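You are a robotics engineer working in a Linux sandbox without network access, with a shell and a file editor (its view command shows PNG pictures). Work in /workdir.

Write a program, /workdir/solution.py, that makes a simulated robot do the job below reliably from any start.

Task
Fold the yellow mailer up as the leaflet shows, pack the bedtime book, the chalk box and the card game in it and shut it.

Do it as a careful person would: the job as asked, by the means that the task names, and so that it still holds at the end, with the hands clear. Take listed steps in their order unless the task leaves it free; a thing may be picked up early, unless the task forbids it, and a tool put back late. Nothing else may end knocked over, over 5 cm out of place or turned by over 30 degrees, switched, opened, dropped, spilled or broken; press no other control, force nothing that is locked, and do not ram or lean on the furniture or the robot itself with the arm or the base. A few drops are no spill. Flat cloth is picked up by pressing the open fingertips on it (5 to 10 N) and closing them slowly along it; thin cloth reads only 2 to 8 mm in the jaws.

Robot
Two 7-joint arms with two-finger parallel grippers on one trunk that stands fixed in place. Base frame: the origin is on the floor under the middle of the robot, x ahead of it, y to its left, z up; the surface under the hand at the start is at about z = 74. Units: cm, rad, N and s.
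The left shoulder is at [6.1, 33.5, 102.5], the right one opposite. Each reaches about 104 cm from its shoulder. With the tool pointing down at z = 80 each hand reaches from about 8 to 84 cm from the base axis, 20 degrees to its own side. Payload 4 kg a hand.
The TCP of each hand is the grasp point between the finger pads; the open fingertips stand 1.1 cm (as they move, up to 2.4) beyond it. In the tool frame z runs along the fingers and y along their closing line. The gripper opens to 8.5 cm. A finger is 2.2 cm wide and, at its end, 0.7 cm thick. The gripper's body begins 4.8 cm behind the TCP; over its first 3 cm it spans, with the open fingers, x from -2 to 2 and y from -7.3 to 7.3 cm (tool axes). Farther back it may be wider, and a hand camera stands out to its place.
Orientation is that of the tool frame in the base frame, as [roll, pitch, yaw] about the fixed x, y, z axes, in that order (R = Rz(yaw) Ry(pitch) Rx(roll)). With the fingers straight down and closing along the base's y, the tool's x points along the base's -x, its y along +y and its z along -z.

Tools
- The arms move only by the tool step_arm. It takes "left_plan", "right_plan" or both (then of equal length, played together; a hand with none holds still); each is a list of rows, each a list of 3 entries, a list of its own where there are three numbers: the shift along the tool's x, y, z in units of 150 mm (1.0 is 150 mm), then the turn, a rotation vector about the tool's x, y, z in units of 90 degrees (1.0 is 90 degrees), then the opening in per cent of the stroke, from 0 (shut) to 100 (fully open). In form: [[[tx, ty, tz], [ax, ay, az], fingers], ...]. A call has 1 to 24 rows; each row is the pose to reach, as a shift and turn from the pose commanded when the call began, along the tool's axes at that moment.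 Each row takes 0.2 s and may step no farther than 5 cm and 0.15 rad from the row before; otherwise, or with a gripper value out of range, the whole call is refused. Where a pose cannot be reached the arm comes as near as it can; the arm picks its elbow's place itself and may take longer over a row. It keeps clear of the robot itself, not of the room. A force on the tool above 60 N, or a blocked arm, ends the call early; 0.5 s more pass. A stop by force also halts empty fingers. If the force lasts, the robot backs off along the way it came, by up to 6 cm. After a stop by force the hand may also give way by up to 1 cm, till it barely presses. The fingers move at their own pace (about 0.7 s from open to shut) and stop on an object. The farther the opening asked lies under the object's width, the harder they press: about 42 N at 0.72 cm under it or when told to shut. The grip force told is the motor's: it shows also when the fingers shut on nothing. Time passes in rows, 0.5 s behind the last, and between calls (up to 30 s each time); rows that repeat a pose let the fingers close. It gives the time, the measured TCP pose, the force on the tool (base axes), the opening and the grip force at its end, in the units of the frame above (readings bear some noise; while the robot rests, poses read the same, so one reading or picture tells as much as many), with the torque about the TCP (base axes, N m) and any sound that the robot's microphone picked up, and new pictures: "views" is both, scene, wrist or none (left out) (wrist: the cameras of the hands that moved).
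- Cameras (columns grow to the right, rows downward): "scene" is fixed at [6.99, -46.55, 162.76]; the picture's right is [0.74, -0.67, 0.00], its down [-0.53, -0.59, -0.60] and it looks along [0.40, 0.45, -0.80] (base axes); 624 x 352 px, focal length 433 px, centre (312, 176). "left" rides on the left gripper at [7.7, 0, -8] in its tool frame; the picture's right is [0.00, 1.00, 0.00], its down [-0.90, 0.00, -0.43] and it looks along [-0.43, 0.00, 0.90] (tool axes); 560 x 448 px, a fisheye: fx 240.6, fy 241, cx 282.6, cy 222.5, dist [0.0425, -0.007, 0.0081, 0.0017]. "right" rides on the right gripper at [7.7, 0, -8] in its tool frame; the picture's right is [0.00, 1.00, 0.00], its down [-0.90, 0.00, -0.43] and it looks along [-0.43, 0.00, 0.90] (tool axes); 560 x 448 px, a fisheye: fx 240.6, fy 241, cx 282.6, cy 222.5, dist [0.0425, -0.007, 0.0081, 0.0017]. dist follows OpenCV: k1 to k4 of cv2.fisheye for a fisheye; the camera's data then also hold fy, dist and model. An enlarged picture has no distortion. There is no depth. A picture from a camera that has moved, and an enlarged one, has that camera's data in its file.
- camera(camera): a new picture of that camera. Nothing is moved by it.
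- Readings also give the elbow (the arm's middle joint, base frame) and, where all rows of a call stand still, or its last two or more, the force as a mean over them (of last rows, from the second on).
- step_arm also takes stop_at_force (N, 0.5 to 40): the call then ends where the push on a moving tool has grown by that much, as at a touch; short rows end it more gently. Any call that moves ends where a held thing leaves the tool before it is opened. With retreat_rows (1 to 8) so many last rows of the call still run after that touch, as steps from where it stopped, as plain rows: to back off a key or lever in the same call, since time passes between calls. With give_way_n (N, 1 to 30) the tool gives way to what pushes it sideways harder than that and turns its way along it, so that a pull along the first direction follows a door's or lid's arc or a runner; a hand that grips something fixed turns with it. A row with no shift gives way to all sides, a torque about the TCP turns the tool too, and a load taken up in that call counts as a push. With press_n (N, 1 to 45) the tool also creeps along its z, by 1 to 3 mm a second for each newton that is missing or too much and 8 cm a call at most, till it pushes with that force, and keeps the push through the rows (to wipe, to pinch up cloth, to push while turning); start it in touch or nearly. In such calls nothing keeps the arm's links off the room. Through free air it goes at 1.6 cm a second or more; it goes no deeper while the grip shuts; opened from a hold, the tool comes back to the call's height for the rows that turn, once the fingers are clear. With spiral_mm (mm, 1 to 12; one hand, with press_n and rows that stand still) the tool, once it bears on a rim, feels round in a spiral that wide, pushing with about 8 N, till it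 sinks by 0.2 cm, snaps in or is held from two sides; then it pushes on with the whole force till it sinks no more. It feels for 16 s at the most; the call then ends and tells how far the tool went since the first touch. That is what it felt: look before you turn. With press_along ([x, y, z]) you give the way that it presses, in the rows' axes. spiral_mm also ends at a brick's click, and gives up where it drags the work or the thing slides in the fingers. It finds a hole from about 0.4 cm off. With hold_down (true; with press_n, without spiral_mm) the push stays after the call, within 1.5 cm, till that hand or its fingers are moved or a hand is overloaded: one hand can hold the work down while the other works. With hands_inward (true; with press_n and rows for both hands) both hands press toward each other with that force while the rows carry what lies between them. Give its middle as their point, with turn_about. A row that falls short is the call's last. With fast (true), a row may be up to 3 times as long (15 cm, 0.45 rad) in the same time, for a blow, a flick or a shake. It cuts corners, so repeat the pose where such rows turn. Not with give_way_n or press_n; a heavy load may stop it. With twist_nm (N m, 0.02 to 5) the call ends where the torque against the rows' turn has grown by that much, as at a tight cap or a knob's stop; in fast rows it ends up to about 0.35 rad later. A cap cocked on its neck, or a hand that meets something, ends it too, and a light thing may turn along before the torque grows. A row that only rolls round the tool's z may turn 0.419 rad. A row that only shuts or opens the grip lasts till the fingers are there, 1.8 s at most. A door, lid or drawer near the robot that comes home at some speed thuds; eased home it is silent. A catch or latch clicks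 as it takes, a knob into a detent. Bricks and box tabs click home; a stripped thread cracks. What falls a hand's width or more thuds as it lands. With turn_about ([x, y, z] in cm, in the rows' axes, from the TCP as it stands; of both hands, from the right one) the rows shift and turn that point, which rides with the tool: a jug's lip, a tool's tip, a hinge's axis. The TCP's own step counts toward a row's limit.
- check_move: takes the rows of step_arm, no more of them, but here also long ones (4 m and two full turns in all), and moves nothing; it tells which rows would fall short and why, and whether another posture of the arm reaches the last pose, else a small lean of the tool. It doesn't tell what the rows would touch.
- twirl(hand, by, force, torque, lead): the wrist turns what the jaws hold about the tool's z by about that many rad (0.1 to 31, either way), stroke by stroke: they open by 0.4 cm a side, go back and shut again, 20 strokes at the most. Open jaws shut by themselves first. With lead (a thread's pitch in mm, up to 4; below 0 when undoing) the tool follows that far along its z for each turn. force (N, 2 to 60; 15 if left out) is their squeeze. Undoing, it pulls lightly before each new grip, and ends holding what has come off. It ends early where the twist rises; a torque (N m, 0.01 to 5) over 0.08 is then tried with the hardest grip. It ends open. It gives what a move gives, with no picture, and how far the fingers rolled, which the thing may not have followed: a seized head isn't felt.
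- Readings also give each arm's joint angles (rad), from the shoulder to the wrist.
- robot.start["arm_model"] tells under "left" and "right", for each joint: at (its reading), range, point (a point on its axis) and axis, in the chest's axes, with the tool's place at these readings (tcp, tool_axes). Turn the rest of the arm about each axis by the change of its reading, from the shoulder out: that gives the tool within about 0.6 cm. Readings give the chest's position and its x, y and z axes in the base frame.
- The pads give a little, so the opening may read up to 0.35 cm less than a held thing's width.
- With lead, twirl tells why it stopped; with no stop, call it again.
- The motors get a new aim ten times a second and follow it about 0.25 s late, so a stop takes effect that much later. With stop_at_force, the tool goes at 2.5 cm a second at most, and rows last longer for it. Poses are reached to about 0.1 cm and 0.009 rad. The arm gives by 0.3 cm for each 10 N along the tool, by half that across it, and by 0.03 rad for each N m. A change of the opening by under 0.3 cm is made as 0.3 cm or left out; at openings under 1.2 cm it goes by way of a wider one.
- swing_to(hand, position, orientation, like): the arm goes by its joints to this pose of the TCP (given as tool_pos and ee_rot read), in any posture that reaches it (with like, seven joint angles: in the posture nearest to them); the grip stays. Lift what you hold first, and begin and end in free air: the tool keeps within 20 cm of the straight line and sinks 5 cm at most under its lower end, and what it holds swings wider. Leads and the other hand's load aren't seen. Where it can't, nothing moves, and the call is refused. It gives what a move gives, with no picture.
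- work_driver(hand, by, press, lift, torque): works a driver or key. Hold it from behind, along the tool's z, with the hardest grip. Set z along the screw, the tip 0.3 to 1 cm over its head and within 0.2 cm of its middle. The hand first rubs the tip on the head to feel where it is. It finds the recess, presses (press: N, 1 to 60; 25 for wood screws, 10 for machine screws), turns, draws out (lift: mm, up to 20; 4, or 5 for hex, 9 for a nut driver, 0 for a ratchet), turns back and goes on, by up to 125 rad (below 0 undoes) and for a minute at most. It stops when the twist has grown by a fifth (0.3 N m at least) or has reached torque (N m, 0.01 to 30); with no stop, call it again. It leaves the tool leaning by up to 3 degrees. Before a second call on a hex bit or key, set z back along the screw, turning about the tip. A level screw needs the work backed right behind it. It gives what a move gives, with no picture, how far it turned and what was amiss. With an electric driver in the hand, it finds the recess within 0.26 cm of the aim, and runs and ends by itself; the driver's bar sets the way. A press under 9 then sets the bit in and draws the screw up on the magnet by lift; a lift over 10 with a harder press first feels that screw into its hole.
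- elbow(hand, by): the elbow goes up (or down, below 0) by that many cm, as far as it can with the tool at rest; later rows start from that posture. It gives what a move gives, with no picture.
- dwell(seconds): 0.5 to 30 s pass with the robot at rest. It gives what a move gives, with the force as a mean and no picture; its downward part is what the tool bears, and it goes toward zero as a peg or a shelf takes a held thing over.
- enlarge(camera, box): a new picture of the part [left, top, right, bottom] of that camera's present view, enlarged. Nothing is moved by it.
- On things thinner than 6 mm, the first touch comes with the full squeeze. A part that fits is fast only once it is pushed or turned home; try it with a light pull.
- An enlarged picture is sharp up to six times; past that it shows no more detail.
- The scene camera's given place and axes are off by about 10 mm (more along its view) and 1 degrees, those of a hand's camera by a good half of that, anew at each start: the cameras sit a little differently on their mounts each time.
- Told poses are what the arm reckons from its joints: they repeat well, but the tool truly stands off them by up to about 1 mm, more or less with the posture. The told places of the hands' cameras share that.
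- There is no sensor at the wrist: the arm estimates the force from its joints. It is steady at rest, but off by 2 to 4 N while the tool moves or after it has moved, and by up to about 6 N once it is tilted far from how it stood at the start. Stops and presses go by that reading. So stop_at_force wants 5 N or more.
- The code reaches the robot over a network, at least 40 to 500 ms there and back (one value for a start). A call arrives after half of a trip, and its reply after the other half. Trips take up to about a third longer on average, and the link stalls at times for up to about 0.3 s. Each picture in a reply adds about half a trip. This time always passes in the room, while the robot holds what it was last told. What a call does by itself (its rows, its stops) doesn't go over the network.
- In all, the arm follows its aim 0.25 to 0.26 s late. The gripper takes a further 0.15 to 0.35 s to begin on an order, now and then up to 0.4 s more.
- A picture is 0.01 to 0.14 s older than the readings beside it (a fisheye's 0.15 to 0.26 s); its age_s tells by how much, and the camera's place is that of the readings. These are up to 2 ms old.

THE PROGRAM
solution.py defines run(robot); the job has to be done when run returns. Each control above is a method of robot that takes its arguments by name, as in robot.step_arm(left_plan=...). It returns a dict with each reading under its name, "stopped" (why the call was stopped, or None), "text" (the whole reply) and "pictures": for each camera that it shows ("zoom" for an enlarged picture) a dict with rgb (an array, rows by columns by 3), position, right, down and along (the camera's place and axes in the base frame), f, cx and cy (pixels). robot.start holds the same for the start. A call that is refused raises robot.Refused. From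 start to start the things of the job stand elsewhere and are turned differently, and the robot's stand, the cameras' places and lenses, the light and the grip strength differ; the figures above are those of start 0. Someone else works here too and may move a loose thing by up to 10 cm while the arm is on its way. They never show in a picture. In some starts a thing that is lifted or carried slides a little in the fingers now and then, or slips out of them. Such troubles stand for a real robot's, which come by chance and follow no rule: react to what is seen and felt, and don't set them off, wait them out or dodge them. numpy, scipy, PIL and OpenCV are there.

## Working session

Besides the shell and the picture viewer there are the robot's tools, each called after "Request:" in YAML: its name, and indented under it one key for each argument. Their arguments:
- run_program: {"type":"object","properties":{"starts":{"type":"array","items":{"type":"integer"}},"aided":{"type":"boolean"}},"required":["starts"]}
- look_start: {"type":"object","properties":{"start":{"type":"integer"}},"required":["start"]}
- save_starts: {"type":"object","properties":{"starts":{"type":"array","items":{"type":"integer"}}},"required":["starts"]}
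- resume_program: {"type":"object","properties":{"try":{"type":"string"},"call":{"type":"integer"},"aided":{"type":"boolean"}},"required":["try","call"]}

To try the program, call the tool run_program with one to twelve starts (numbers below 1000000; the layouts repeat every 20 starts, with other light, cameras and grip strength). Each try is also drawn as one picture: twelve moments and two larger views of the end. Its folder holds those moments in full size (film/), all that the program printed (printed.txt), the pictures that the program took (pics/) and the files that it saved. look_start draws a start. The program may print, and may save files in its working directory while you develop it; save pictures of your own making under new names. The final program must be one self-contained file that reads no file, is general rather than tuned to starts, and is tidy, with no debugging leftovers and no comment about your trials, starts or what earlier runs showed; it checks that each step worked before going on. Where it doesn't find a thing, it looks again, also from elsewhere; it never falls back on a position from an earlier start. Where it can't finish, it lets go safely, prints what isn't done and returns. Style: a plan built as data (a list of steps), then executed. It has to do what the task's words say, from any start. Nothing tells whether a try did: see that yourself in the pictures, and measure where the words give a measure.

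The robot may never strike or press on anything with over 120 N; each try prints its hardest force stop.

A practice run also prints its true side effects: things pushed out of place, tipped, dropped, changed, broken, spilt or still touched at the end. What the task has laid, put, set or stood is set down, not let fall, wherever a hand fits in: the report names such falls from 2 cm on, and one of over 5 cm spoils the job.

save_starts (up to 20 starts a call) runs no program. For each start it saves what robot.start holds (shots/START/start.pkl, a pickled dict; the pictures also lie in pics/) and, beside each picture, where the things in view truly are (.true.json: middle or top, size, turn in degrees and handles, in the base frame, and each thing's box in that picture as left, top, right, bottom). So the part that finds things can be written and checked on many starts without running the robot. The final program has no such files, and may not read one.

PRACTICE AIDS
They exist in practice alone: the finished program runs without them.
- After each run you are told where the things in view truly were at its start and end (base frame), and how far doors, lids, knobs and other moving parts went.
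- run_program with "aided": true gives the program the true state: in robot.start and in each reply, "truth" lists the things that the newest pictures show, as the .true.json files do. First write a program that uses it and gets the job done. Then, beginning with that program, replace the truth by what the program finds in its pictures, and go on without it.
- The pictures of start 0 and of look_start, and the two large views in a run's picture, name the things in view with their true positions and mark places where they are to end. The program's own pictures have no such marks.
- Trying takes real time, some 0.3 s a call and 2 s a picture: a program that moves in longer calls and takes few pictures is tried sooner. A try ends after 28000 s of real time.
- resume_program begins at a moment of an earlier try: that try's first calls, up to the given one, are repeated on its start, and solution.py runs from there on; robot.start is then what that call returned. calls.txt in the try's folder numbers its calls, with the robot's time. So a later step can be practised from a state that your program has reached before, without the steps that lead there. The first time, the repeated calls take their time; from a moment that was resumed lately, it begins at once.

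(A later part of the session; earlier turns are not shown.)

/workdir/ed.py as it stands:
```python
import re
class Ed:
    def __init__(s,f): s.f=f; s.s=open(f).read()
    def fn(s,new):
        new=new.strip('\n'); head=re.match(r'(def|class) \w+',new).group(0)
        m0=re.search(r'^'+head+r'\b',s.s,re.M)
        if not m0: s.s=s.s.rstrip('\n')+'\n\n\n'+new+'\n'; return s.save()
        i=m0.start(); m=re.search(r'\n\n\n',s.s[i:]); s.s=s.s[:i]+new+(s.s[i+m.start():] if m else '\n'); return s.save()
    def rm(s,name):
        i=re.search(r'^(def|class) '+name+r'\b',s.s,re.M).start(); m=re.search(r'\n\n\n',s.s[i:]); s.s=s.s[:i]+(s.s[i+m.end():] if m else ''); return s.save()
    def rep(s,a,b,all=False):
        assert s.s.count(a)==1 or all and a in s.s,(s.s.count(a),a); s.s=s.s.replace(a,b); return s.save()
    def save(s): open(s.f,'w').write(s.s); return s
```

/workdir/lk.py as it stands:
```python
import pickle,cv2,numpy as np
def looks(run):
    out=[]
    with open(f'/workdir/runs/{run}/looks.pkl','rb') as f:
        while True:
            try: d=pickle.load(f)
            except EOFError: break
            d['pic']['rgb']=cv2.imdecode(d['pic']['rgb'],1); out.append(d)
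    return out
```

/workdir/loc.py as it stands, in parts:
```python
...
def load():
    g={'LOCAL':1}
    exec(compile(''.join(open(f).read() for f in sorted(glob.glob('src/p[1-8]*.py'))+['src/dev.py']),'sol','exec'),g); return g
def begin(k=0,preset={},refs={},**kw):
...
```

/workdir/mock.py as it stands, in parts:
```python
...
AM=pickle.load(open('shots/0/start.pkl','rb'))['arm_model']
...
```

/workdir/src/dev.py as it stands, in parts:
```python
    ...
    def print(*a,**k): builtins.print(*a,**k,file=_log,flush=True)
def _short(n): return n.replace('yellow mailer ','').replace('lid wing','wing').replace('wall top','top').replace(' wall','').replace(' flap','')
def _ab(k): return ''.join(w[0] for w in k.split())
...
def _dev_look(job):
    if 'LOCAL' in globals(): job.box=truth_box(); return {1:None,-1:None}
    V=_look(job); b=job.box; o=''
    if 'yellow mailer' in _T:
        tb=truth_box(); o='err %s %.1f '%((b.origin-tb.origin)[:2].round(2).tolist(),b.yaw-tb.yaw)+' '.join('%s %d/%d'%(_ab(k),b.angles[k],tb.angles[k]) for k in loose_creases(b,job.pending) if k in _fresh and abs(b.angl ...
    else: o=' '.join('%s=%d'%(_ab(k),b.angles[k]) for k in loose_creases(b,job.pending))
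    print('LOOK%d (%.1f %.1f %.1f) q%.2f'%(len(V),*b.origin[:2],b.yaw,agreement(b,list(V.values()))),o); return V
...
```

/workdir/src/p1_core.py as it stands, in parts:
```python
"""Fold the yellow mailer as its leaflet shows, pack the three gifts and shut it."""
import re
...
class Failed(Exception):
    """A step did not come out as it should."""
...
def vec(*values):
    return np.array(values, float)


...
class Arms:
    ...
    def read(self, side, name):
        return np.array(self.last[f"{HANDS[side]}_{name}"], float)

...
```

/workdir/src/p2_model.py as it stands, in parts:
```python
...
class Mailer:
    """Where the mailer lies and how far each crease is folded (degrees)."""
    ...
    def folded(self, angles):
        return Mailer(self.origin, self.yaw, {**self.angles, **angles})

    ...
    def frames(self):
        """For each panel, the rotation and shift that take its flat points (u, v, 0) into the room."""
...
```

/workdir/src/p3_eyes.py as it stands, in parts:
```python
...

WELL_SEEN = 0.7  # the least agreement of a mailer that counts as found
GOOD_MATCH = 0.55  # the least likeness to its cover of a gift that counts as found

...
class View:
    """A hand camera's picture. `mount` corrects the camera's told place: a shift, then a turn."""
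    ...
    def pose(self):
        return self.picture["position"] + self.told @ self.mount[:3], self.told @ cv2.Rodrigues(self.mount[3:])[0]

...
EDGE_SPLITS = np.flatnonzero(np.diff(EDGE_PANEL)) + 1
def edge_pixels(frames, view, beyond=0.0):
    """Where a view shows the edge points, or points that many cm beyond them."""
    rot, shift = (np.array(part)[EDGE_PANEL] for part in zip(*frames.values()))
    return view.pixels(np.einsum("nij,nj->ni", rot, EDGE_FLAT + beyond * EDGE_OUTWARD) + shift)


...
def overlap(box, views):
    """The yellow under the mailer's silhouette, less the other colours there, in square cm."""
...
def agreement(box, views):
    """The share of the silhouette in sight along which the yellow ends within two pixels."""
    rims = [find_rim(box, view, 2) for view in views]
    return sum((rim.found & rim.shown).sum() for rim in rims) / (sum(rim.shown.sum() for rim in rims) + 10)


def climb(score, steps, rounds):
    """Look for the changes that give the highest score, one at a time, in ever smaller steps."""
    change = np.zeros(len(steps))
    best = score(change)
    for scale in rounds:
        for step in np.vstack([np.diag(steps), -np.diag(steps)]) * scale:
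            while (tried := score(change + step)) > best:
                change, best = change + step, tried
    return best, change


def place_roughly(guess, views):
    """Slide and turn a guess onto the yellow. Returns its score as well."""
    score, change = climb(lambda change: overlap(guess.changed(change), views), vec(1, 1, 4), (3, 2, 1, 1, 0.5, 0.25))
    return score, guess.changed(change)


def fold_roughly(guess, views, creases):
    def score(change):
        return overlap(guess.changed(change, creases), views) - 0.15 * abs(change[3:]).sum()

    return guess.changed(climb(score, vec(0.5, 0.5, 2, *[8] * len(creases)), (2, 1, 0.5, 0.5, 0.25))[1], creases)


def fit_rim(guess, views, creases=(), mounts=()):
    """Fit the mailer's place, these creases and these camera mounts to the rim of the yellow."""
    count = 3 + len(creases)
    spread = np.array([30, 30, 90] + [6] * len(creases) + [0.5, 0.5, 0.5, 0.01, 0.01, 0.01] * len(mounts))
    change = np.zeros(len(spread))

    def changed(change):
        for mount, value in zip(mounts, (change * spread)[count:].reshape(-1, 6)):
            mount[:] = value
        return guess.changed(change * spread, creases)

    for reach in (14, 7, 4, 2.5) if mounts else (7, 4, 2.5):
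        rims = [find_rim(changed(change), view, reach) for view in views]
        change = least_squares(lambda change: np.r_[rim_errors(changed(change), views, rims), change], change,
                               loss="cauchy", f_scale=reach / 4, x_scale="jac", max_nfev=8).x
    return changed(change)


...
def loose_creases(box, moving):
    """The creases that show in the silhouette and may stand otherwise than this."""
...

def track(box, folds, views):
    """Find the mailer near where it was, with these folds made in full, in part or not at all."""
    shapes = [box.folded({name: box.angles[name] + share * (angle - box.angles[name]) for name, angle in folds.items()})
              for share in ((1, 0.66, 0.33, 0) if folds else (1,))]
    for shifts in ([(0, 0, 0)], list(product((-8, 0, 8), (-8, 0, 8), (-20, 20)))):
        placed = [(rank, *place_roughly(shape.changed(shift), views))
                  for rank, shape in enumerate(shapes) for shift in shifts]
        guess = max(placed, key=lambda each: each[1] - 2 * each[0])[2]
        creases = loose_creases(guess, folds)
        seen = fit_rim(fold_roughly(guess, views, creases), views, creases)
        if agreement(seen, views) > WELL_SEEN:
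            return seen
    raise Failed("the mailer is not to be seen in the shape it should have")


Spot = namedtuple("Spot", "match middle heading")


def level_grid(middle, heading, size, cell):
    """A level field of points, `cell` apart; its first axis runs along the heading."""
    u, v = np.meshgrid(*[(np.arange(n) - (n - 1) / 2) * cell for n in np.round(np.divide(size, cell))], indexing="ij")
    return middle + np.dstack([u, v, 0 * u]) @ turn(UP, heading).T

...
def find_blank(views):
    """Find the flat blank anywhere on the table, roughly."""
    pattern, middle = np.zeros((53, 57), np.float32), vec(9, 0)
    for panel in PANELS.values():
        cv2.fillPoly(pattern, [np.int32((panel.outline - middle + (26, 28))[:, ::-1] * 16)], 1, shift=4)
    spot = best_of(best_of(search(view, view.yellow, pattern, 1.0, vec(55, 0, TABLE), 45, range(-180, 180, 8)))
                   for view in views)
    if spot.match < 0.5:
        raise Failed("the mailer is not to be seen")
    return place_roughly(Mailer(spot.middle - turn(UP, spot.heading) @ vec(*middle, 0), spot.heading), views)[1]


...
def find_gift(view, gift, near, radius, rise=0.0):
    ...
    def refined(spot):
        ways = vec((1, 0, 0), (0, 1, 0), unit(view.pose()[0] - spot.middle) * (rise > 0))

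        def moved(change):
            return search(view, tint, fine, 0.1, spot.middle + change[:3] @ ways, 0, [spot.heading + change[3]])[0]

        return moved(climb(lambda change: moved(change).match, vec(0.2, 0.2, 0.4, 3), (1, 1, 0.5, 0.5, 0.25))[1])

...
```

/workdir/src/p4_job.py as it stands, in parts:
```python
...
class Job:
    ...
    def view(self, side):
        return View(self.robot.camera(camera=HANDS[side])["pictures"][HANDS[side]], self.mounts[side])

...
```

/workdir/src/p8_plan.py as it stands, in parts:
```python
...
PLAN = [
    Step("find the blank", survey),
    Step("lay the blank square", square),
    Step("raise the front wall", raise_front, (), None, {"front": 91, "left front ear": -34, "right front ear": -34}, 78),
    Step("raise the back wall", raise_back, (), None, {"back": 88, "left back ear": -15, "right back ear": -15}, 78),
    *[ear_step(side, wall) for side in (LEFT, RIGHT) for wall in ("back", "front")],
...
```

```bash
cd /workdir && cat > sm <<'E'
#!/bin/sh
# sm run-prefix : troubles only
for d in runs/$1*/; do echo "== $d"; grep -E "^[a-zA-Z]|!\[" $d/log.txt | grep -vE "^(LOOK|STEP|FLAP|GIFT)|heard: click(, click)?'\]" | sed -E 's/^(\[[0-9]+\] [a-z_]+:[0-9]+).*!\[/\1 [/' | cut -c1-${2:-200}; done
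E
chmod +x sm; ./sm 041; sed -n 1,32p runs/041_start16/log.txt | cut -c1-150
```

```text
== runs/041_start11/
[14] square:18 ['stopped in row 4 (left hand): the held thing left the tool; the commanded pose is now the measured one'] 
[30] raise_front:14 ['stopped in row 5 (left hand): the held thing left the tool; the commanded pose is now the measured one'] 
[36] raise_front:21 ['stopped in row 5 (left hand): the held thing left the tool; the commanded pose is now the measured one'] 
raise the front wall: the fold stands at -1 degrees
[54] raise_front:14 ['stopped in row 5 (left hand): the held thing left the tool; the commanded pose is now the measured one'] 
[60] raise_front:21 ['stopped in row 4 (left hand): the held thing left the tool; the commanded pose is now the measured one'] 
[79] raise_back:18 ['stopped in row 5 (left hand): the held thing left the tool; the commanded pose is now the measured one'] 
fold in the left front ear: the mailer is not to be seen in the shape it should have
fold in the right back ear: the mailer is not to be seen in the shape it should have
[209] pick_up:18 ["stopped in row 7 (right hand): the force on the tool changed by as much as was asked; the commanded pose now lies on the row's line, as far along as the tool got"] 
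pack the bedtime book: stopped in row 7 (right hand): the force on the tool changed by as much as was asked; the commanded pose now lies on the row's line, as far along as the tool got
[223] pick_up:19 ['stopped in row 1 (right hand): the held thing left the tool; the commanded pose is now the measured one'] 
pack the bedtime book: the jaws have not got the bedtime book
[247] set_down:14 ["stopped in row 9 (right hand): the force on the tool changed by as much as was asked; the commanded pose now lies on the row's line, as far along as the tool got"] 
[284] pick_up:18 ["stopped in row 4 (right hand): the force on the tool changed by as much as was asked; the commanded pose now lies on the row's line, as far along as the tool got"] 
pack the card game: stopped in row 4 (right hand): the force on the tool changed by as much as was asked; the commanded pose now lies on the row's line, as far along as the tool got
[306] set_down:14 ["stopped in row 10 (right hand): the force on the tool changed by as much as was asked; the commanded pose now lies on the row's line, as far along as the tool got"] 
The mailer is folded, packed and shut.
== runs/041_start13/
[14] square:18 ['stopped in row 3 (left hand): the held thing left the tool; the commanded pose is now the measured one'] 
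[30] raise_front:14 ['stopped in row 5 (left hand): the held thing left the tool; the commanded pose is now the measured one'] 
[36] raise_front:21 ['stopped in row 5 (left hand): the held thing left the tool; the commanded pose is now the measured one'] 
[55] raise_back:18 ['stopped in row 5 (left hand): the held thing left the tool; the commanded pose is now the measured one'] 
[215] set_down:14 ["stopped in row 10 (right hand): the force on the tool changed by as much as was asked; the commanded pose now lies on the row's line, as far along as the tool got"] 
The mailer is folded, packed and shut.
== runs/041_start16/
[7] views_from:1 ['right hand out of reach, approached as far as the arm can: row 4 (row 4: joint 6, 7 at its end (1 is at the shoulder); short by 0.8 cm and 0.14 rad)'] 
find the blank: a pose was out of reach
[10] recover:5 ['right hand out of reach, approached as far as the arm can: row 1 (row 1: joint 6, 7 at its end (1 is at the shoulder); short by 0.7 cm and 0.122 rad)'] 
[20] views_from:1 ['right hand out of reach, approached as far as the arm can: row 4 (row 4: joint 6, 7 at its end (1 is at the shoulder); short by 0.8 cm and 0.14 rad)'] 
find the blank: a pose was out of reach
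[24] recover:5 ['right hand out of reach, approached as far as the arm can: row 1 (row 1: joint 6, 7 at its end (1 is at the shoulder); short by 0.7 cm and 0.122 rad)'] 
[25] recover:8 ['left hand out of reach, approached as far as the arm can: row 13 (row 13: joint 7 at its end (1 is at the shoulder); short by 0.8 cm and 0.157 rad)'] 
find the blank: a pose was out of reach
[28] recover:5 ['left hand out of reach, approached as far as the arm can: row 1 (row 1: joint 7 at its end (1 is at the shoulder); short by 0.4 cm and 0.122 rad)'] 
[44] square:15 ['stops so far: 1, the hardest at 61 N', 'stopped in row 13 (right hand): the force on the tool passed its limit at 61 N (the readings are from after the stop); the commanded pose is no
lay the blank square: stopped in row 13 (right hand): the force on the tool passed its limit at 61 N (the readings are from after the stop); the commanded pose is now the measured one
[45] clear_hands:7 ['stops so far: 1, the hardest at 61 N'] 
[46] clear_hands:8 ['stops so far: 1, the hardest at 61 N'] 
[47] clear_hands:7 ['stops so far: 1, the hardest at 61 N'] 
[48] clear_hands:8 ['stops so far: 1, the hardest at 61 N'] 
[49] recover:5 ['right hand out of reach, approached as far as the arm can: row 5 (row 5: joint 6, 7 at its end (1 is at the shoulder); short by 0.5 cm and 0.017 rad)', 'stops so far: 1, the hardest a
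[50] recover:8 ['stops so far: 1, the hardest at 61 N'] 
[53] square:14 ['right hand out of reach, approached as far as the arm can: row 4 (row 4: joint 6, 7 at its end (1 is at the shoulder); short by 0.7 cm and 0.035 rad)', 'stops so far: 1, the hardest a
lay the blank square: a pose was out of reach
[54] clear_hands:7 ['stops so far: 1, the hardest at 61 N'] 
[55] clear_hands:8 ['stops so far: 1, the hardest at 61 N'] 
[56] clear_hands:7 ['stops so far: 1, the hardest at 61 N'] 
[57] recover:5 ['right hand out of reach, approached as far as the arm can: row 1 (row 1: joint 6, 7 at its end (1 is at the shoulder); short by 1.1 cm and 0.122 rad)', 'stops so far: 1, the hardest a
[58] recover:8 ['stops so far: 1, the hardest at 61 N'] 
[61] square:14 ['right hand out of reach, approached as far as the arm can: row 4 (row 4: joint 6, 7 at its end (1 is at the shoulder); short by 0.6 cm and 0.035 rad)', 'stops so far: 1, the hardest a
lay the blank square: a pose was out of reach
[62] clear_hands:7 ['stops so far: 1, the hardest at 61 N'] 
[63] clear_hands:8 ['stops so far: 1, the hardest at 61 N'] 
[64] clear_hands:7 ['stops so far: 1, the hardest at 61 N'] 
[65] clear_hands:8 ['right hand out of reach, approached as far as the arm can: row 1 (row 1: joint 6, 7 at its end (1 is at the shoulder); short by 1.1 cm and 0.0 rad)', 'stops so far: 1, the hardest
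[66] recover:5 ['right hand out of reach, approached as far as the arm can: row 1 (row 1: joint 6, 7 at its end (1 is at the shoulder); short by 1.1 cm and 0.122 rad)', 'stops so far: 1, the hardest a
[67] recover:8 ['left hand out of reach, approached as far as the arm can: row 10 (row 10: joint 4 at its end (1 is at the shoulder); short by 0.5 cm and 0.07 rad)', 'stops so far: 1, the hardest at 6
lay the blank square: a pose was out of reach
[68] clear_hands:7 ['stops so far: 1, the hardest at 61 N'] 
Not done: lay the blank square; raise the front wall; raise the back wall; fold in the left back ear; fold in the left front ear; fold in the right back ear; fold in the right front ear; set the back 
== runs/041_start18/
[29] raise_front:14 ['stopped in row 5 (left hand): the held thing left the tool; the commanded pose is now the measured one'] 
[35] raise_front:21 ['stopped in row 5 (left hand): the held thing left the tool; the commanded pose is now the measured one'] 
[54] raise_back:18 ['stopped in row 5 (left hand): the held thing left the tool; the commanded pose is now the measured one'] 
fold in the right back ear: the mailer is not to be seen in the shape it should have
fold in the right back ear: the mailer is not to be seen in the shape it should have
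fold in the right back ear: the mailer is not to be seen in the shape it should have
fold in the right back ear: the mailer is not to be seen in the shape it should have
Not done: fold in the right back ear; fold in the right front ear; set the back wall upright; fold and lock the right wall; fold and lock the left wall; bring the mailer within both hands' reach; pack
STEP 0 find the blank
[1] views_from:1 t3 L[0 0 0] g8.5 e142 R[0 1 2] g8.5 e137 (55.3 3.3 0.0 33 t0)  bedt[61.9, -30.4, 75.3] y-13 t0 chal[70.4, -32.4, 75.3] y-103 t0 card[
[4] views_from:1 t6 L[-1  0  1] g8.5 e138 R[-1  1  1] g8.5 e132 (55.3 3.3 0.0 33 t0)   
[7] views_from:1 t9 L[ 0 -1  0] g8.5 e137 R[0 0 1] g8.5 e122 (55.3 3.3 0.0 33 t0)  !['right hand out of reach, approached as far as the arm can: row 4
find the blank: a pose was out of reach
[8] clear_hands:7 t10 L[-1  0 -1] g8.5 e137 (55.3 3.3 0.0 33 t0)   
[9] clear_hands:7 t11 R[0 0 1] g8.5 e122 (55.3 3.3 0.0 33 t0)   
[10] recover:5 t12 L[ 1 -1  0] g8.5 e137 R[0 0 2] g8.5 e122 (55.3 3.3 0.0 33 t0)  !['right hand out of reach, approached as far as the arm can: row 1 
[11] recover:8 t16 L[1 0 1] g8.5 e144 R[-1  1 -1] g8.5 e131 (55.3 3.3 0.0 33 t0)   
LOOK2 (54.9 3.2 33.2) q0.81 err [-0.45, -0.11] 0.2 
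[14] views_from:1 t19 L[0 0 2] g8.5 e144 R[2 0 1] g8.5 e132 (55.3 3.3 0.0 33 t0)   
[17] views_from:1 t23 L[1 0 1] g8.5 e137 R[-1  0 -1] g8.5 e126 (55.3 3.3 0.0 33 t0)   
[20] views_from:1 t26 L[0 0 0] g8.5 e135 R[0 2 0] g8.5 e122 (55.3 3.3 0.0 33 t0)  !['right hand out of reach, approached as far as the arm can: row 4 
find the blank: a pose was out of reach
[21] clear_hands:7 t27 L[0 0 0] g8.5 e135 (55.3 3.3 0.0 33 t0)   
[22] clear_hands:8 t29 L[ 0  0 -1] g8.5 e138 (55.3 3.3 0.0 33 t0)  gift[70.4, -32.4, 74.5] y-103 t0  
[23] clear_hands:7 t30 R[0 2 0] g8.5 e122 (55.3 3.3 0.0 33 t0)   
[24] recover:5 t31 L[ 0 -2  0] g8.5 e138 R[1 2 2] g8.5 e123 (55.3 3.3 0.0 33 t0)  !['right hand out of reach, approached as far as the arm can: row 1 
[25] recover:8 t36 L[-1  2  1] g8.5 e124 R[ 1 -1  1] g8.5 e130 (55.3 3.3 0.0 33 t0)  !['left hand out of reach, approached as far as the arm can: row 
find the blank: a pose was out of reach
[26] clear_hands:7 t36 L[0 2 1] g8.5 e124 (55.3 3.3 0.0 33 t0)   
[27] clear_hands:7 t38 R[ 1 -1  1] g8.5 e130 (55.3 3.3 0.0 33 t0)   
[28] recover:5 t39 L[0 1 1] g8.5 e127 R[ 0  2 -1] g8.5 e130 (55.3 3.3 0.0 33 t0)  !['left hand out of reach, approached as far as the arm can: row 1 (
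[29] recover:8 t43 L[-1  0  1] g8.5 e133 R[-2  3  0] g8.5 e139 (55.3 3.3 0.0 33 t0)   
LOOK2 (55.4 3.1 33.3) q0.76 err [0.1, -0.19] 0.3 
[32] views_from:1 t45 L[ 0  2 -1] g8.5 e132 R[-1  2 -2] g8.5 e138 (55.3 3.3 0.0 33 t0)   
[35] views_from:1 t48 L[1 1 1] g8.5 e126 R[-2  3  1] g8.5 e137 (55.3 3.3 0.0 33 t0)   
[38] views_from:1 t52 L[0 1 1] g8.5 e123 R[-1  1  2] g8.5 e133 (55.3 3.3 0.0 33 t0)   
LOOK2 (55.3 3.3 32.9) q0.96 err [0.01, 0.0] -0.1 
STEP 1 lay the blank square
[43] square:14 t58 L[-4  2 18] g2.1 e126 R[-2  2  0] g2.0 e116 (55.3 3.3 0.1 33 t0)   
[44] square:15 t62 L[-1 -2  4] g2.0 e116 R[-5 -1  6] g2.0 e121 (53.9 11.6 0.0 13 t0)  !['stops so far: 1, the hardest at 61 N', 'stopped in row 13 (ri
```

```bash
cd /workdir && python3 - <<'E'
import mock,numpy as np
np.set_printoptions(precision=2,suppress=True,linewidth=200)
for h in('left','right'):
    m=mock.AM[h]; print(np.array(m['range']).T, m['at']); P=np.array(m['point']); print(np.linalg.norm(np.diff(P,axis=0),axis=1), np.linalg.norm(P[-1]-m['tcp']))
print(P,np.array(m['axis']))
E
head -c 1200 runs/041_start16/calls.txt; ls runs/041_start16; grep -vE "left the tool" runs/041_start18/log.txt | sed -n '/STEP 3/,$p' | cut -c1-150 | head -60
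```

```text
[[-3.05 -2.2  -3.05  0.03 -3.05 -2.04 -3.05]
 [ 3.05  2.2   3.05  2.53  3.05  2.04  3.05]] [0.13998, 0.61209, -0.51766, 1.32139, 0.30194, 1.28421, 2.47802]
[12.85 21.04 21.05 20.86 10.59 16.75] 14.200017605622888
[[-3.05 -2.2  -3.05  0.03 -3.05 -2.04 -3.05]
 [ 3.05  2.2   3.05  2.53  3.05  2.04  3.05]] [-0.67509, 0.67701, -1.13673, 1.49976, 0.62081, 1.3624, 2.63475]
[12.85 21.05 21.05 20.86 10.59 16.75] 14.200014084500056
[[  6.   -33.   -12.84]
 [  5.66 -33.42   0.  ]
 [ 15.55 -42.15  16.4 ]
 [ 25.66 -49.9   33.16]
 [ 43.31 -39.52  29.2 ]
 [ 52.36 -34.48  27.  ]
 [ 52.35 -34.48  10.25]] [[ 0.    0.    1.  ]
 [ 0.62  0.78  0.  ]
 [-0.49  0.39 -0.78]
 [-0.29  0.77  0.57]
 [-0.86 -0.47  0.21]
 [-0.49  0.87 -0.  ]
 [ 0.    0.    1.  ]]
1 2.6 s step_arm
2 2.9 s camera
3 3.4 s camera
4 6.3 s step_arm
5 6.5 s camera
6 7.0 s camera
7 9.0 s step_arm
8 10.1 s step_arm
9 11.1 s step_arm
10 12.1 s step_arm
11 15.7 s step_arm
12 15.9 s camera
13 16.4 s camera
14 18.7 s step_arm
15 19.0 s camera
16 19.5 s camera
17 23.0 s step_arm
18 23.3 s camera
19 23.8 s camera
20 26.4 s step_arm
21 27.4 s step_arm
22 29.4 s step_arm
23 30.4 s step_arm
24 31.4 s step_arm
25 35.5 s step_arm
26 36.5 s step_arm
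27 37.6 s step_arm
28 38.8 s step_arm
29 42.6 s step_arm
30 42.8 s camera
31 43.3 s camera
32 44.8 s step_arm
33 45.2 s camera
34 45.7 s camera
35 47.9 s step_arm
36 48.2 s camera
37 48.8 s camera
38 52.1 s step_arm
39 52.5 s camera
40 53.0 s camera
41 54.0 s camera
42 54.5 s camera
43 58.2 s step_arm
44 61.6 s step_arm
45 63.5 s step_arm
46 66.4 s step_arm
47 67.7 s step_arm
48 69.9 s step_arm
49 72.2 s step_arm
50 76.2 s step_arm
51 76.6 s camera
52 77.1 s camera
53 79.2 s step_arm
54 80.8 s step_arm
55 83.0 s step_arm
56 84.6 s step_arm
57 86.4 s step_arm
58 90.1 s step_arm
59 90.4 s camera
60 90.9 s camera
61 93.0 s step_arm
62 94.4 s step_arm
63 97.2 s step_arm
64 98.9 s step_arm
65 99.9 s step_arm
66 101.6 s step_arm
67 104.7 calls.txt
film
film.png
log.txt
looks.pkl
pics
printed.txt
solution.py
states.txt
STEP 3 raise the back wall
[40] raise_back:12 t86 L[-5  1 31] g5.2 e117 (47.3 27.5 0.0 3 t0)   
LOOK1 (47.3 27.6 3.3) q0.96 err [-0.02, 0.07] 0.3 lbe -13/0 rbe -5/0
[42] lift_edge:11 t92 R[-3 -8  7] g0.0 e116 (47.3 27.5 0.0 3 t0)   
[43] lift_edge:11 t93 R[ -3 -14   8] g0.0 e116 (47.4 27.5 0.0 4 t0)   
[44] lift_edge:13 t95 R[  0 -14   3] g0.0 e116 (47.4 27.5 0.0 4 t0) rbe=19  
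[45] lift_edge:14 t99 L[-4  2 31] g5.3 e117 R[  0 -14   3] g0.0 e116 (47.4 27.5 0.0 4 t0)   
[46] lift_edge:15 t101 R[0 0 0] g0.0 e119 (47.4 27.5 0.0 4 t0) rbe=6  
[47] lift_edge:11 t104 R[ -4 -17   9] g0.0 e116 (47.4 27.5 0.0 4 t0)   
[48] lift_edge:13 t109 R[-1  0 -1] g0.0 e115 (47.5 27.5 0.0 4 t0) rbe=67  
[49] lift_edge:14 t112 L[-4  3 31] g5.3 e117 R[-1  1 -1] g0.0 e115 (47.5 27.5 0.0 4 t0)   
[50] lift_edge:15 t114 R[ 0  2 -1] g0.0 e119 (47.5 27.5 0.0 4 t0) rbe=36  
[51] raise_back:15 t115 R[ 0  2 -2] g3.5 e120 (47.5 27.5 0.0 4 t0)   
[52] raise_back:16 t118 R[-2  1  0] g3.5 e107 (47.5 27.5 0.0 4 t0)   
[53] raise_back:17 t119 R[-1  3  2] g0.3 e107 (47.5 27.5 0.0 4 t0) rbe=54  
[55] raise_back:18 t121 R[-1  0  4] g0.3 e107 (47.6 27.4 0.1 4 t0)   
[56] raise_back:18 t125 L[-6  0 32] g8.6 e115 (47.6 27.5 0.1 4 t0)   
[57] raise_back:25 t130 R[ 0  2 -1] g0.3 e109 (47.4 27.5 0.2 3 t1) rbe=4 b=83  
[58] raise_back:25 t135 R[ 3 -6 17] g0.6 e126 (47.0 27.3 0.1 2 t0) rbe=-51 lbe=-24 b=148  
[59] raise_back:26 t145 L[-5 -1 32] g8.6 e114 R[ 2 -5 16] g0.6 e126 (47.0 27.3 0.2 2 t1) li=2 lo=-4 lbe=-31 f=90  
[60] raise_back:27 t148 R[-4 -1  1] g0.3 e106 (47.3 27.5 0.6 3 t1) lt=2 rbe=-3 lo=-7 lbe=-15 b=96  
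[61] let_go:1 t150 R[-2  1  2] g3.5 e105 (47.3 27.4 0.1 3 t0) lt=0 rbe=-14 lo=0 b=90  
[62] let_go:2 t153 R[-2  2  0] g8.5 e138 (47.3 27.4 0.1 3 t0) b=87  
[63] raise_back:29 t156 L[-1  1  0] g8.5 e130 (47.3 27.4 0.0 3 t0) li=0  
LOOK2 (47.2 27.5 2.5) q0.96 err [-0.07, 0.08] -0.5 
STEP 4 fold in the left back ear
[66] by_front:3 t159 R[0 1 0] g5.0 e131 (47.3 27.4 0.0 3 t0)   
LOOK1 (47.3 27.5 2.6) q0.95 err [-0.04, 0.08] -0.4 
[68] by_front:4 t162 R[0 2 1] g5.0 e126 (47.3 27.4 0.0 3 t0)   
[69] by_front:5 t164 R[0 0 0] g0.3 e126 (47.2 27.4 0.1 2 t0)   
LOOK1 (47.2 27.5 2.3) q0.92 err [-0.04, 0.06] 0.3 rfe -16/-33
[71] fold_ear:11 t168 L[-1  1  0] g0.0 e108 (47.2 27.4 0.1 2 t0) b=84  
[72] fold_ear:12 t172 L[-2  1  0] g0.0 e117 (47.3 27.4 0.1 2 t0) lbe=143 b=80  
[73] fold_ear:13 t178 L[-2  0  0] g0.0 e118 R[-1  1  0] g0.3 e126 (47.2 27.4 0.1 2 t0) lbe=139 b=71  
[74] fold_ear:14 t182 L[ 0  1 -1] g8.5 e129 (47.2 27.4 0.1 2 t0) lbe=80  
LOOK1 (47.7 27.2 4.3) q0.82 err [0.47, -0.22] 2.3 b 74/71 lfe -30/-33 rbe -7/-14 rfe -2/-33 rw 4/0
FLAP left back ear 82 80.5
STEP 5 fold in the left front ear
[76] fold_ear:11 t186 L[-1  0  0] g0.0 e127 (47.2 27.4 0.1 2 t0)   
[77] fold_ear:12 t190 L[1 1 1] g0.0 e123 (47.1 27.4 0.1 2 t0) lfe=151 lbe=103 b=73  
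[78] fold_ear:13 t196 L[1 1 1] g0.0 e122 R[-1  2  0] g0.3 e126 (47.2 27.4 0.1 3 t0)   
[79] fold_ear:14 t200 L[-1  1  0] g8.5 e130 (47.2 27.4 0.1 2 t0) lfe=89 lbe=80  
LOOK1 (47.3 27.3 3.4) q0.84 err [0.13, -0.14] 1.4 rfe 3/-33
FLAP left front ear 86 89.0
STEP 6 fold in the right back ear
[81] let_go:1 t202 R[-2  1  0] g3.5 e126 (47.2 27.4 0.0 2 t0)   
[82] let_go:2 t204 R[-2  1  1] g8.5 e137 (47.2 27.4 0.0 2 t0)   
fold in the right back ear: the mailer is not to be seen in the shape it should have
[85] recover:5 t210 L[-1  0  1] g8.5 e130 R[-2  1  1] g8.5 e137 (47.2 27.4 0.0 2 t0)   
LOOK2 (47.1 27.5 2.4) q0.86 err [-0.08, 0.07] 0.4 rfe 7/-33
[88] by_front:3 t213 L[1 1 1] g5.0 e131 (47.2 27.4 0.0 2 t0)   
LOOK1 (47.5 27.5 1.4) q0.75 err [0.25, 0.08] -0.6 b 66/73 lw 7/0 l 12/0 rfe -28/-33 t -7/0
[90] by_front:4 t217 L[-1  1  1] g5.0 e127 (47.2 27.4 0.0 2 t0)   
[91] by_front:5 t218 L[-1  1  1] g0.3 e127 (47.1 27.5 0.1 2 t0)   
fold in the right back ear: the mailer is not to be seen in the shape it should have
[93] clear_hands:7 t222 L[-1  1  0] g2.3 e127 (47.1 27.5 0.0 2 t0)   
[94] clear_hands:8 t224 L[1 1 0] g2.3 e132 (47.1 27.5 0.0 2 t0)   
[95] recover:5 t226 L[0 0 0] g8.5 e130 R[-1  2  1] g8.5 e138 (47.1 27.5 0.0 2 t0)   
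LOOK2 (47.0 27.5 2.4) q0.88 err [-0.08, -0.02] 0.4 rfe 4/-33
[98] by_front:3 t229 L[-1  1  1] g5.0 e131 (47.1 27.5 0.0 2 t0)   
```

```bash
cd /workdir && cat > v.py <<'E'
import time,sys,glob,ast
from lk import *
from PIL import Image
exec(''.join(open(f).read() for f in sorted(glob.glob('src/p[1-8]*.py'))))
np.set_printoptions(precision=2,suppress=True,linewidth=200)
def short(n): return n.replace('yellow mailer ','').replace('lid wing','wing').replace('wall top','top').replace(' wall','').replace(' flap','')
def ab(k): return ''.join(w[0] for w in k.split())
def tbox(T,flat=False):
    m=T['yellow mailer']; b=Mailer((*m['centre'][:2],74.0),(m['yaw']+180)%180-90,{short(k):x['now'] for k,x in T.items() if 'now' in x and k.startswith('yellow')})
    return b
def draw(view,box,scale=1,im=None):
    im=cv2.resize(view.picture['rgb'] if im is None else im,None,fx=scale,fy=scale); px=edge_pixels(box.frames(),view)
    for p in np.split(np.int32(((px+.5)*scale-.5)*16),EDGE_SPLITS): cv2.polylines(im,[p],True,(0,0,255),1,cv2.LINE_AA,4)
    return im
def states(run): return [ast.literal_eval(l) for l in open(f'runs/{run}/states.txt')]
def views(run):
    "groups of consecutive pictures: (n, step, [View], truth, fresh)"
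    S=states(run); mo=dict(zip(('left','right'),map(np.array,S[0][2]))); G=[]
    for d in looks(run):
        k=max([s[0] for s in S if s[1]<d['n']],default=0); v=View(d['pic'],mo[d['cam']]); v.cam=d['cam']; v.n=d['n']
        if G and G[-1][2][-1].n==d['n']-1 and len(G[-1][2])==1 and G[-1][2][0].cam!=v.cam: G[-1][2].append(v); G[-1][3]=d['truth']; G[-1][4]|=set(map(short,d['fresh']))
        else: G.append([d['n'],k,[v],d['truth'],set(map(short,d['fresh']))])
    return G
def ymap(v): return np.uint8(np.dstack([v.yellow*120+128]*3))
def save(T,cols,name='a'):
    T=T+[0*T[0]]*(-len(T)%cols); Image.fromarray(np.vstack([np.hstack(T[i:i+cols]) for i in range(0,len(T),cols)])).save(f'pics/{name}.png')
E
python3 - <<'E'
from v import *
g=[g for g in views('041_start18') if g[0]==83][0]; tb=tbox(g[3])
save([draw(v,tb) for v in g[2]]+[draw(v,tb,1,ymap(v)) for v in g[2]],2); print(agreement(tb,g[2]))
E
```

```text
0.9320695102685624
```

View /workdir/pics/a.png

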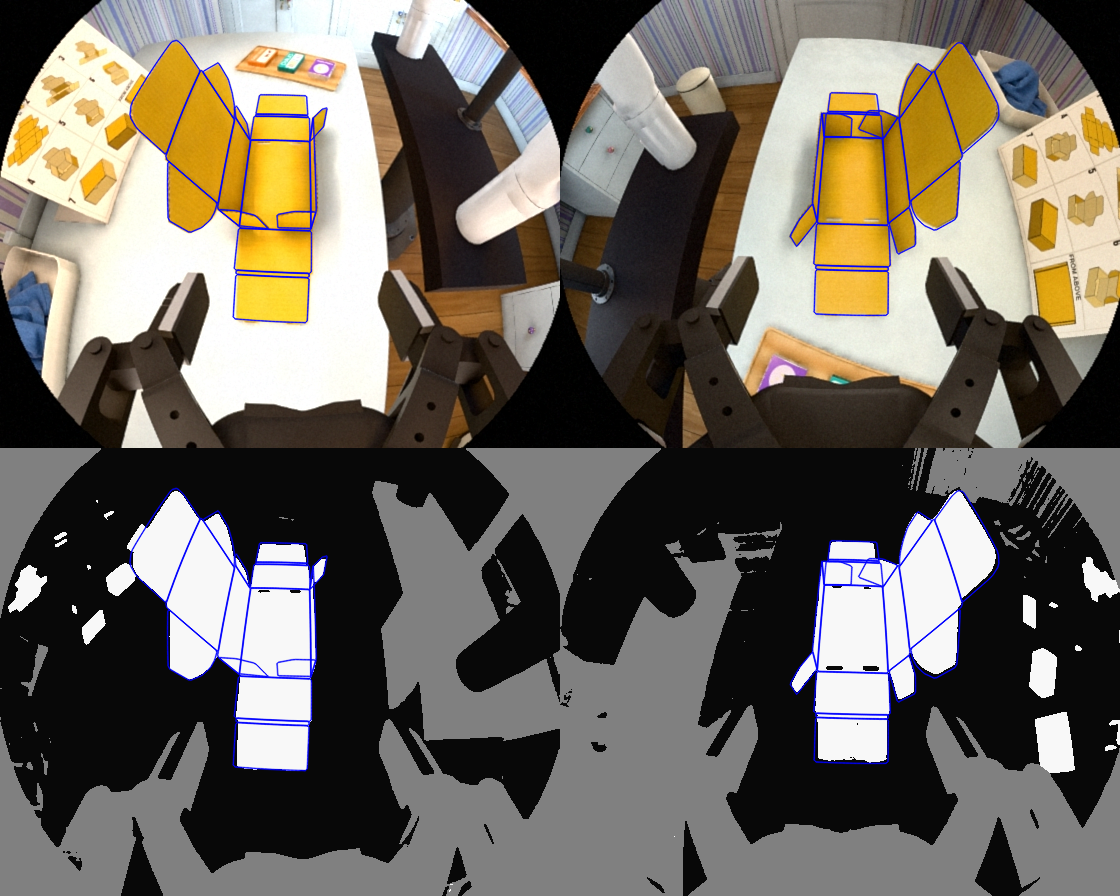

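```bash
cd /workdir && cat > c3.py <<'E'
from v import *
import v as M
M.WELL_SEEN=0.7
off=np.array(eval(sys.argv[1])); E=[]
for run in sys.argv[2:]:
    for n,k,V,T,fresh in views(run):
        tb=tbox(T); V=[v for v in V if abs(v.picture['position'][2]-113)<1.5 and abs(v.picture['along'][0])<.15 and np.linalg.norm((v.picture['position']-tb.origin)[:2])<30]
        if k<1 or not V: continue
        F={}
        for s in PLAN[:k]: F.update(s.folds)
        t=time.time(); sg=np.random.RandomState(n).choice([-1,1],3)
        try: b=track(Mailer(tb.origin,tb.yaw,F).changed(off*sg),PLAN[k].folds,V)
        except Failed: print(run,n,k,len(V),'LOST'); continue
        e=np.r_[(b.origin-tb.origin)[:2],b.yaw-tb.yaw]; q=agreement(b,V); E.append([*abs(e),1-q,time.time()-t])
        bad=' '.join('%s %d/%d'%(ab(c),b.angles[c],tb.angles[c]) for c in loose_creases(b,PLAN[k].folds) if c in fresh and abs(b.angles[c]-tb.angles[c])>(25 if 'ear' in c or 'wing' in c else 5))
        if 'yellow mailer' in fresh and (abs(e[:2]).max()>.3 or abs(e[2])>1.3) or q<.85 or bad: print(run,n,k,len(V),e,'q%.2f'%q,bad)
print(len(E),np.percentile(E,[50,90,100],axis=0).tolist().__repr__()[:0],np.percentile(E,[50,90,100],axis=0))
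E
python3 - <<'E'
from ed import Ed
e=Ed('src/p3_eyes.py')
e.fn('''
def place_roughly(guess, views):
    """Slide and turn a guess onto the yellow."""
    return guess.changed(climb(lambda change: overlap(guess.changed(change), views), vec(1, 1, 4), (3, 2, 1, 1, 0.5, 0.25)))
''').fn('''
def fold_roughly(guess, views, creases):
    """Fold a guess that lies nearly right onto the yellow, at those of these creases that move much of it."""
    creases = [name for name in creases if not name.endswith(("ear", "wing"))]

    def changed(change):
        return guess.changed(np.roll(change, 3), creases)

    def score(change):
        return overlap(changed(change), views) - 0.15 * abs(change[:-3]).sum()

    return changed(climb(score, vec(*[6] * len(creases), 0.5, 0.5, 2), (2, 1, 1, 0.5, 0.5, 0.25, 0.25)))
''').fn('''
def track(box, folds, views):
    """Find the mailer near where it was, with these folds made in full, in part or not at all."""
    shapes = [box.folded({name: box.angles[name] + share * (angle - box.angles[name]) for name, angle in folds.items()})
              for share in ((1, 0.66, 0.33, 0) if folds else (1,))]

    def fitted(guesses):
        rough = [(rank, fold_roughly(guess, views, loose_creases(shapes[rank], folds))) for rank, guess in guesses]
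        rank, guess = max(rough, key=lambda each: overlap(each[1], views) - 2 * each[0])
        return fit_rim(guess, views, loose_creases(shapes[rank], folds))

    found = [fitted(enumerate(shapes))]
    for shifts in ([(0, 0, 0)], list(product((-7, 7), (-7, 7), (-20, 20)))):
        if agreement(found[-1], views) < CLEARLY_SEEN:
            found.append(fitted((rank, max((place_roughly(shape.changed(shift), views) for shift in shifts),
                                           key=lambda placed: overlap(placed, views)))
                                for rank, shape in enumerate(shapes)))
    seen = max(found, key=lambda seen: agreement(seen, views))
    if agreement(seen, views) < WELL_SEEN:
        raise Failed("the mailer is not to be seen in the shape it should have")
    return seen
''').rep('''    return best, change
''','''    return change
''').rep("spot.heading), views)[1]","spot.heading), views)").rep("(1, 1, 0.5, 0.5, 0.25))[1])","(1, 1, 0.5, 0.5, 0.25)))")
e.rep('''WELL_SEEN = 0.7  # the least agreement of a mailer that counts as found
''','''WELL_SEEN, CLEARLY_SEEN = 0.7, 0.88  # the agreement at which the mailer counts as found, and ends the search
''')
E
python3 c3.py "(.5,.5,1)" 041_start18 041_start11 & python3 c3.py "(7,7,15)" 041_start13 >pics/o.txt; wait; cat pics/o.txt
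```

```text
041_start11 100 4 1 [-0.07 -0.06 -0.04] q0.91 lbe 33/83
041_start11 109 5 2 [ 0.   -0.18  0.04] q0.96 lfe 8/90
041_start11 174 10 2 [ 0.   -0.16 -0.02] q0.97 li 12/0 lt -12/0
78  [[0.04 0.14 0.32 0.05 0.36]
 [0.09 0.2  0.62 0.08 0.56]
 [0.14 0.24 0.79 0.09 0.66]]
041_start13 84 6 2 [-0.2   0.02 -0.91] q0.89 t -12/-1
041_start13 95 6 1 [-0.02  0.04 -0.06] q0.93 rbe 52/85
041_start13 125 10 2 [ 0.03 -0.09 -0.18] q0.97 li 17/0 lt -13/0
041_start13 267 18 2 [-0.03 -0.13 -0.03] q0.92 t 109/75
46  [[0.05 0.06 0.15 0.07 0.52]
 [0.12 0.11 0.38 0.09 1.05]
 [0.2  0.14 0.91 0.12 2.28]]
```

```bash
cd /workdir && python3 - <<'E'
import pickle
for s in range(20):
    st=pickle.load(open(f'shots/{s}/start.pkl','rb')); print(s,st['left_joint angles'],st['right_joint angles'])
E
sed -n '/STEP 12/,/STEP 15/p' runs/041_start11/log.txt | grep -v LOOK | cut -c1-140 | sed -E 's/\(47[^)]*\)//' | head -52
```

```text
0 [0.14, 0.613, -0.518, 1.321, 0.302, 1.285, 2.478] [-0.675, 0.677, -1.136, 1.499, 0.621, 1.363, 2.635]
1 [0.129, 0.384, -0.569, 1.431, 0.206, 1.386, 2.44] [-0.719, 0.593, -1.426, 1.51, 0.588, 1.541, 2.443]
2 [-0.122, 0.393, -0.513, 1.485, 0.195, 1.314, 2.735] [-0.199, 0.552, -0.838, 1.426, 0.412, 1.344, 2.482]
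3 [-0.07, 0.319, -0.368, 1.431, 0.115, 1.412, 2.843] [-0.398, 0.567, -1.093, 1.433, 0.501, 1.442, 2.45]
4 [0.377, 0.408, -0.319, 1.283, 0.126, 1.47, 2.459] [-0.649, 0.675, -1.41, 1.576, 0.67, 1.466, 2.342]
5 [-0.286, 0.524, -0.874, 1.489, 0.408, 1.318, 2.519] [-0.372, 0.534, -1.023, 1.428, 0.456, 1.429, 2.491]
6 [0.117, 0.393, -0.588, 1.443, 0.218, 1.37, 2.429] [-0.436, 0.546, -1.033, 1.553, 0.48, 1.316, 2.485]
7 [-0.187, 0.342, -0.866, 1.475, 0.262, 1.447, 2.456] [-0.773, 0.539, -1.319, 1.44, 0.522, 1.555, 2.625]
8 [-0.047, 0.368, -0.757, 1.435, 0.251, 1.438, 2.431] [-0.415, 0.487, -0.913, 1.588, 0.398, 1.264, 2.576]
9 [-0.482, 0.593, -1.225, 1.428, 0.557, 1.501, 2.417] [-0.349, 0.337, -1.005, 1.546, 0.286, 1.417, 2.466]
10 [0.384, 0.485, -0.356, 1.408, 0.166, 1.278, 2.388] [-0.75, 0.564, -1.426, 1.487, 0.557, 1.566, 2.484]
11 [-0.616, 0.738, -1.215, 1.422, 0.688, 1.449, 2.55] [0.105, 0.572, -0.546, 1.279, 0.293, 1.367, 2.503]
12 [-0.623, 0.864, -1.363, 1.447, 0.841, 1.494, 2.423] [-0.374, 0.565, -1.011, 1.515, 0.487, 1.332, 2.459]
13 [0.304, 0.384, -0.38, 1.295, 0.14, 1.489, 2.471] [-0.752, 0.602, -1.457, 1.525, 0.6, 1.543, 2.438]
14 [-0.201, 0.536, -0.829, 1.414, 0.394, 1.363, 2.505] [-0.621, 0.656, -1.382, 1.545, 0.648, 1.477, 2.358]
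15 [0.117, 0.562, -0.527, 1.246, 0.276, 1.403, 2.52] [-0.442, 0.552, -1.059, 1.534, 0.489, 1.342, 2.475]
16 [0.347, 0.403, -0.34, 1.325, 0.133, 1.436, 2.461] [0.621, 0.461, 1.264, 1.567, -0.442, 1.438, -2.468]
17 [-0.503, 0.646, -1.269, 1.501, 0.618, 1.447, 2.358] [-0.08, 0.599, -0.747, 1.421, 0.412, 1.279, 2.44]
18 [-0.588, 0.714, -1.232, 1.571, 0.686, 1.349, 2.421] [-0.133, 0.321, -0.771, 1.499, 0.225, 1.412, 2.494]
19 [0.316, 0.379, -0.342, 1.367, 0.126, 1.417, 2.487] [0.524, 0.496, 0.899, 1.56, -0.4, 1.279, -2.71]
STEP 12 pack the bedtime book
[198] let_go:1 t520 R[1 2 1] g3.5 e131    
[199] let_go:2 t524 R[0 2 1] g8.5 e141    
[202] seek:2 t528 R[1 2 0] g8.5 e139    
GIFT bedt 0.65 [ 65. -15.  76.] 258 err [-0.  -0.1 -0.1]
[204] pick_up:11 t531 R[0 0 0] g8.5 e128    
GIFT bedt 0.89 [ 65.1 -15.1  76. ] 258 err [ 0.1 -0.2 -0.1]
[206] pick_up:11 t534 R[0 2 0] g8.5 e125   bedt[63.2, -13.5, 75.3] y169 t0  
GIFT bedt 0.89 [ 62.6 -13.3  75.9] 259 err [-0.  -0.2 -0.2]
[208] pick_up:17 t536 R[1 1 0] g7.5 e126   bedt[62.6, -13.1, 75.3] y169 t0  
[209] pick_up:18 t539 R[0 1 1] g7.6 e125   !["stopped in row 7 (right hand): the force on the tool changed by as much as
pack the bedtime book: stopped in row 7 (right hand): the force on the tool changed by as much as was asked; the commanded pose now lies on 
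[210] clear_hands:7 t540 R[ 1  2 -1] g8.5 e125    
[211] clear_hands:8 t542 R[ 1  2 -1] g8.5 e130    
[212] recover:5 t545 L[2 2 0] g8.5 e132 R[2 4 0] g8.5 e141    
[215] seek:2 t548 R[1 1 0] g8.5 e140    
GIFT bedt 0.72 [ 62.6 -13.1  76. ] 260 err [ 0.  -0.  -0.1]
[217] pick_up:11 t551 R[ 0  1 -1] g8.5 e130    
GIFT bedt 0.85 [ 62.6 -13.2  76. ] 259 err [ 0.  -0.1 -0.1]
[219] pick_up:11 t554 R[1 1 0] g8.5 e127    
GIFT bedt 0.89 [ 62.6 -13.3  75.9] 259 err [ 0.  -0.2 -0.2]
[221] pick_up:17 t556 R[1 1 1] g7.5 e127    
[222] pick_up:18 t558 R[-1  1 13] g7.7 e125    
[223] pick_up:19 t561 R[0 1 2] g5.0 e126   bedt[63.4, -13.0, 75.3] y169 t0 !['stopped in row 1 (right hand): the held th
[224] pick_up:19 t563 L[ 1  2 -1] g8.5 e132    
[225] pick_up:19 t565 R[ 0  3 18] g5.2 e126    
pack the bedtime book: the jaws have not got the bedtime book
[226] clear_hands:7 t567 R[0 1 2] g7.4 e126   bedt[64.9, -13.6, 75.3] y169 t0 chal[56.0, -13.2, 75.3] y80 t0  
[227] clear_hands:8 t569 R[ 2  1 -1] g7.3 e130    
[228] recover:5 t571 L[ 2  1 -1] g8.5 e132 R[ 2  0 -1] g8.5 e141    
[231] seek:2 t575 R[ 1  1 -1] g8.5 e139    
GIFT bedt 0.67 [ 64.8 -13.6  76. ] 258 err [-0.1 -0.  -0.1]
[233] pick_up:11 t579 R[0 3 0] g8.5 e128    
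GIFT bedt 0.87 [ 64.8 -13.8  76. ] 259 err [-0.1 -0.2 -0.1]
[235] pick_up:11 t582 R[ 1  1 -1] g8.5 e125    
GIFT bedt 0.88 [ 64.8 -13.9  75.9] 259 err [-0.1 -0.3 -0.2]
[237] pick_up:17 t584 R[0 1 0] g7.6 e125    
[238] pick_up:18 t587 R[2 0 9] g7.3 e124    
[239] pick_up:19 t589 R[ 1  1 17] g5.6 e124   bedt[65.0, -13.3, 75.3] y168 t1 chal[55.6, -12.9, 75.3] y80 t0 card[47.4, 
[240] pick_up:22 t593 R[1 1 0] g5.6 e132   bedt[47.4, -5.7, 78.4] y-90 t1 chal[55.0, -13.0, 75.3] y80 t0 card[46.9, -11.
[242] set_down:4 t595 R[ 0  1 -1] g5.6 e132   bedt[47.5, 2.3, 84.4] y-90 t1  
[243] set_down:6 t598 R[ 1  1 -1] g5.6 e122   bedt[47.4, 20.3, 84.4] y-90 t1  
GIFT bedt 0.87 [47.6 20.2 85. ] 0 err [ 0.2  0.  -0.2]
[246] set_down:13 t601 R[ 0  1 -1] g5.6 e119   bedt[47.5, 20.3, 76.4] y-90 t1  
[247] set_down:14 t604 R[1 1 1] g5.6 e118   bedt[47.5, 20.3, 75.2] y-90 t1 !["stopped in row 9 (right hand): the force o
[248] set_down:15 t605 R[1 0 1] g7.1 e118    
[249] set_down:16 t607 R[ 2  1 -2] g7.1 e122    
GIFT bedt 0.82 [47.7 20.3 75.4] 0 err [ 0.2  0.  -0.5]
[251] pack:4 t613 R[1 1 0] g8.5 e141    
STEP 13 pack the chalk box
[254] seek:2 t616 R[1 1 0] g8.5 e140    
GIFT chal 0.83 [ 55.1 -13.1  76. ] 80 err [ 0.1 -0.1 -0.1]
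```

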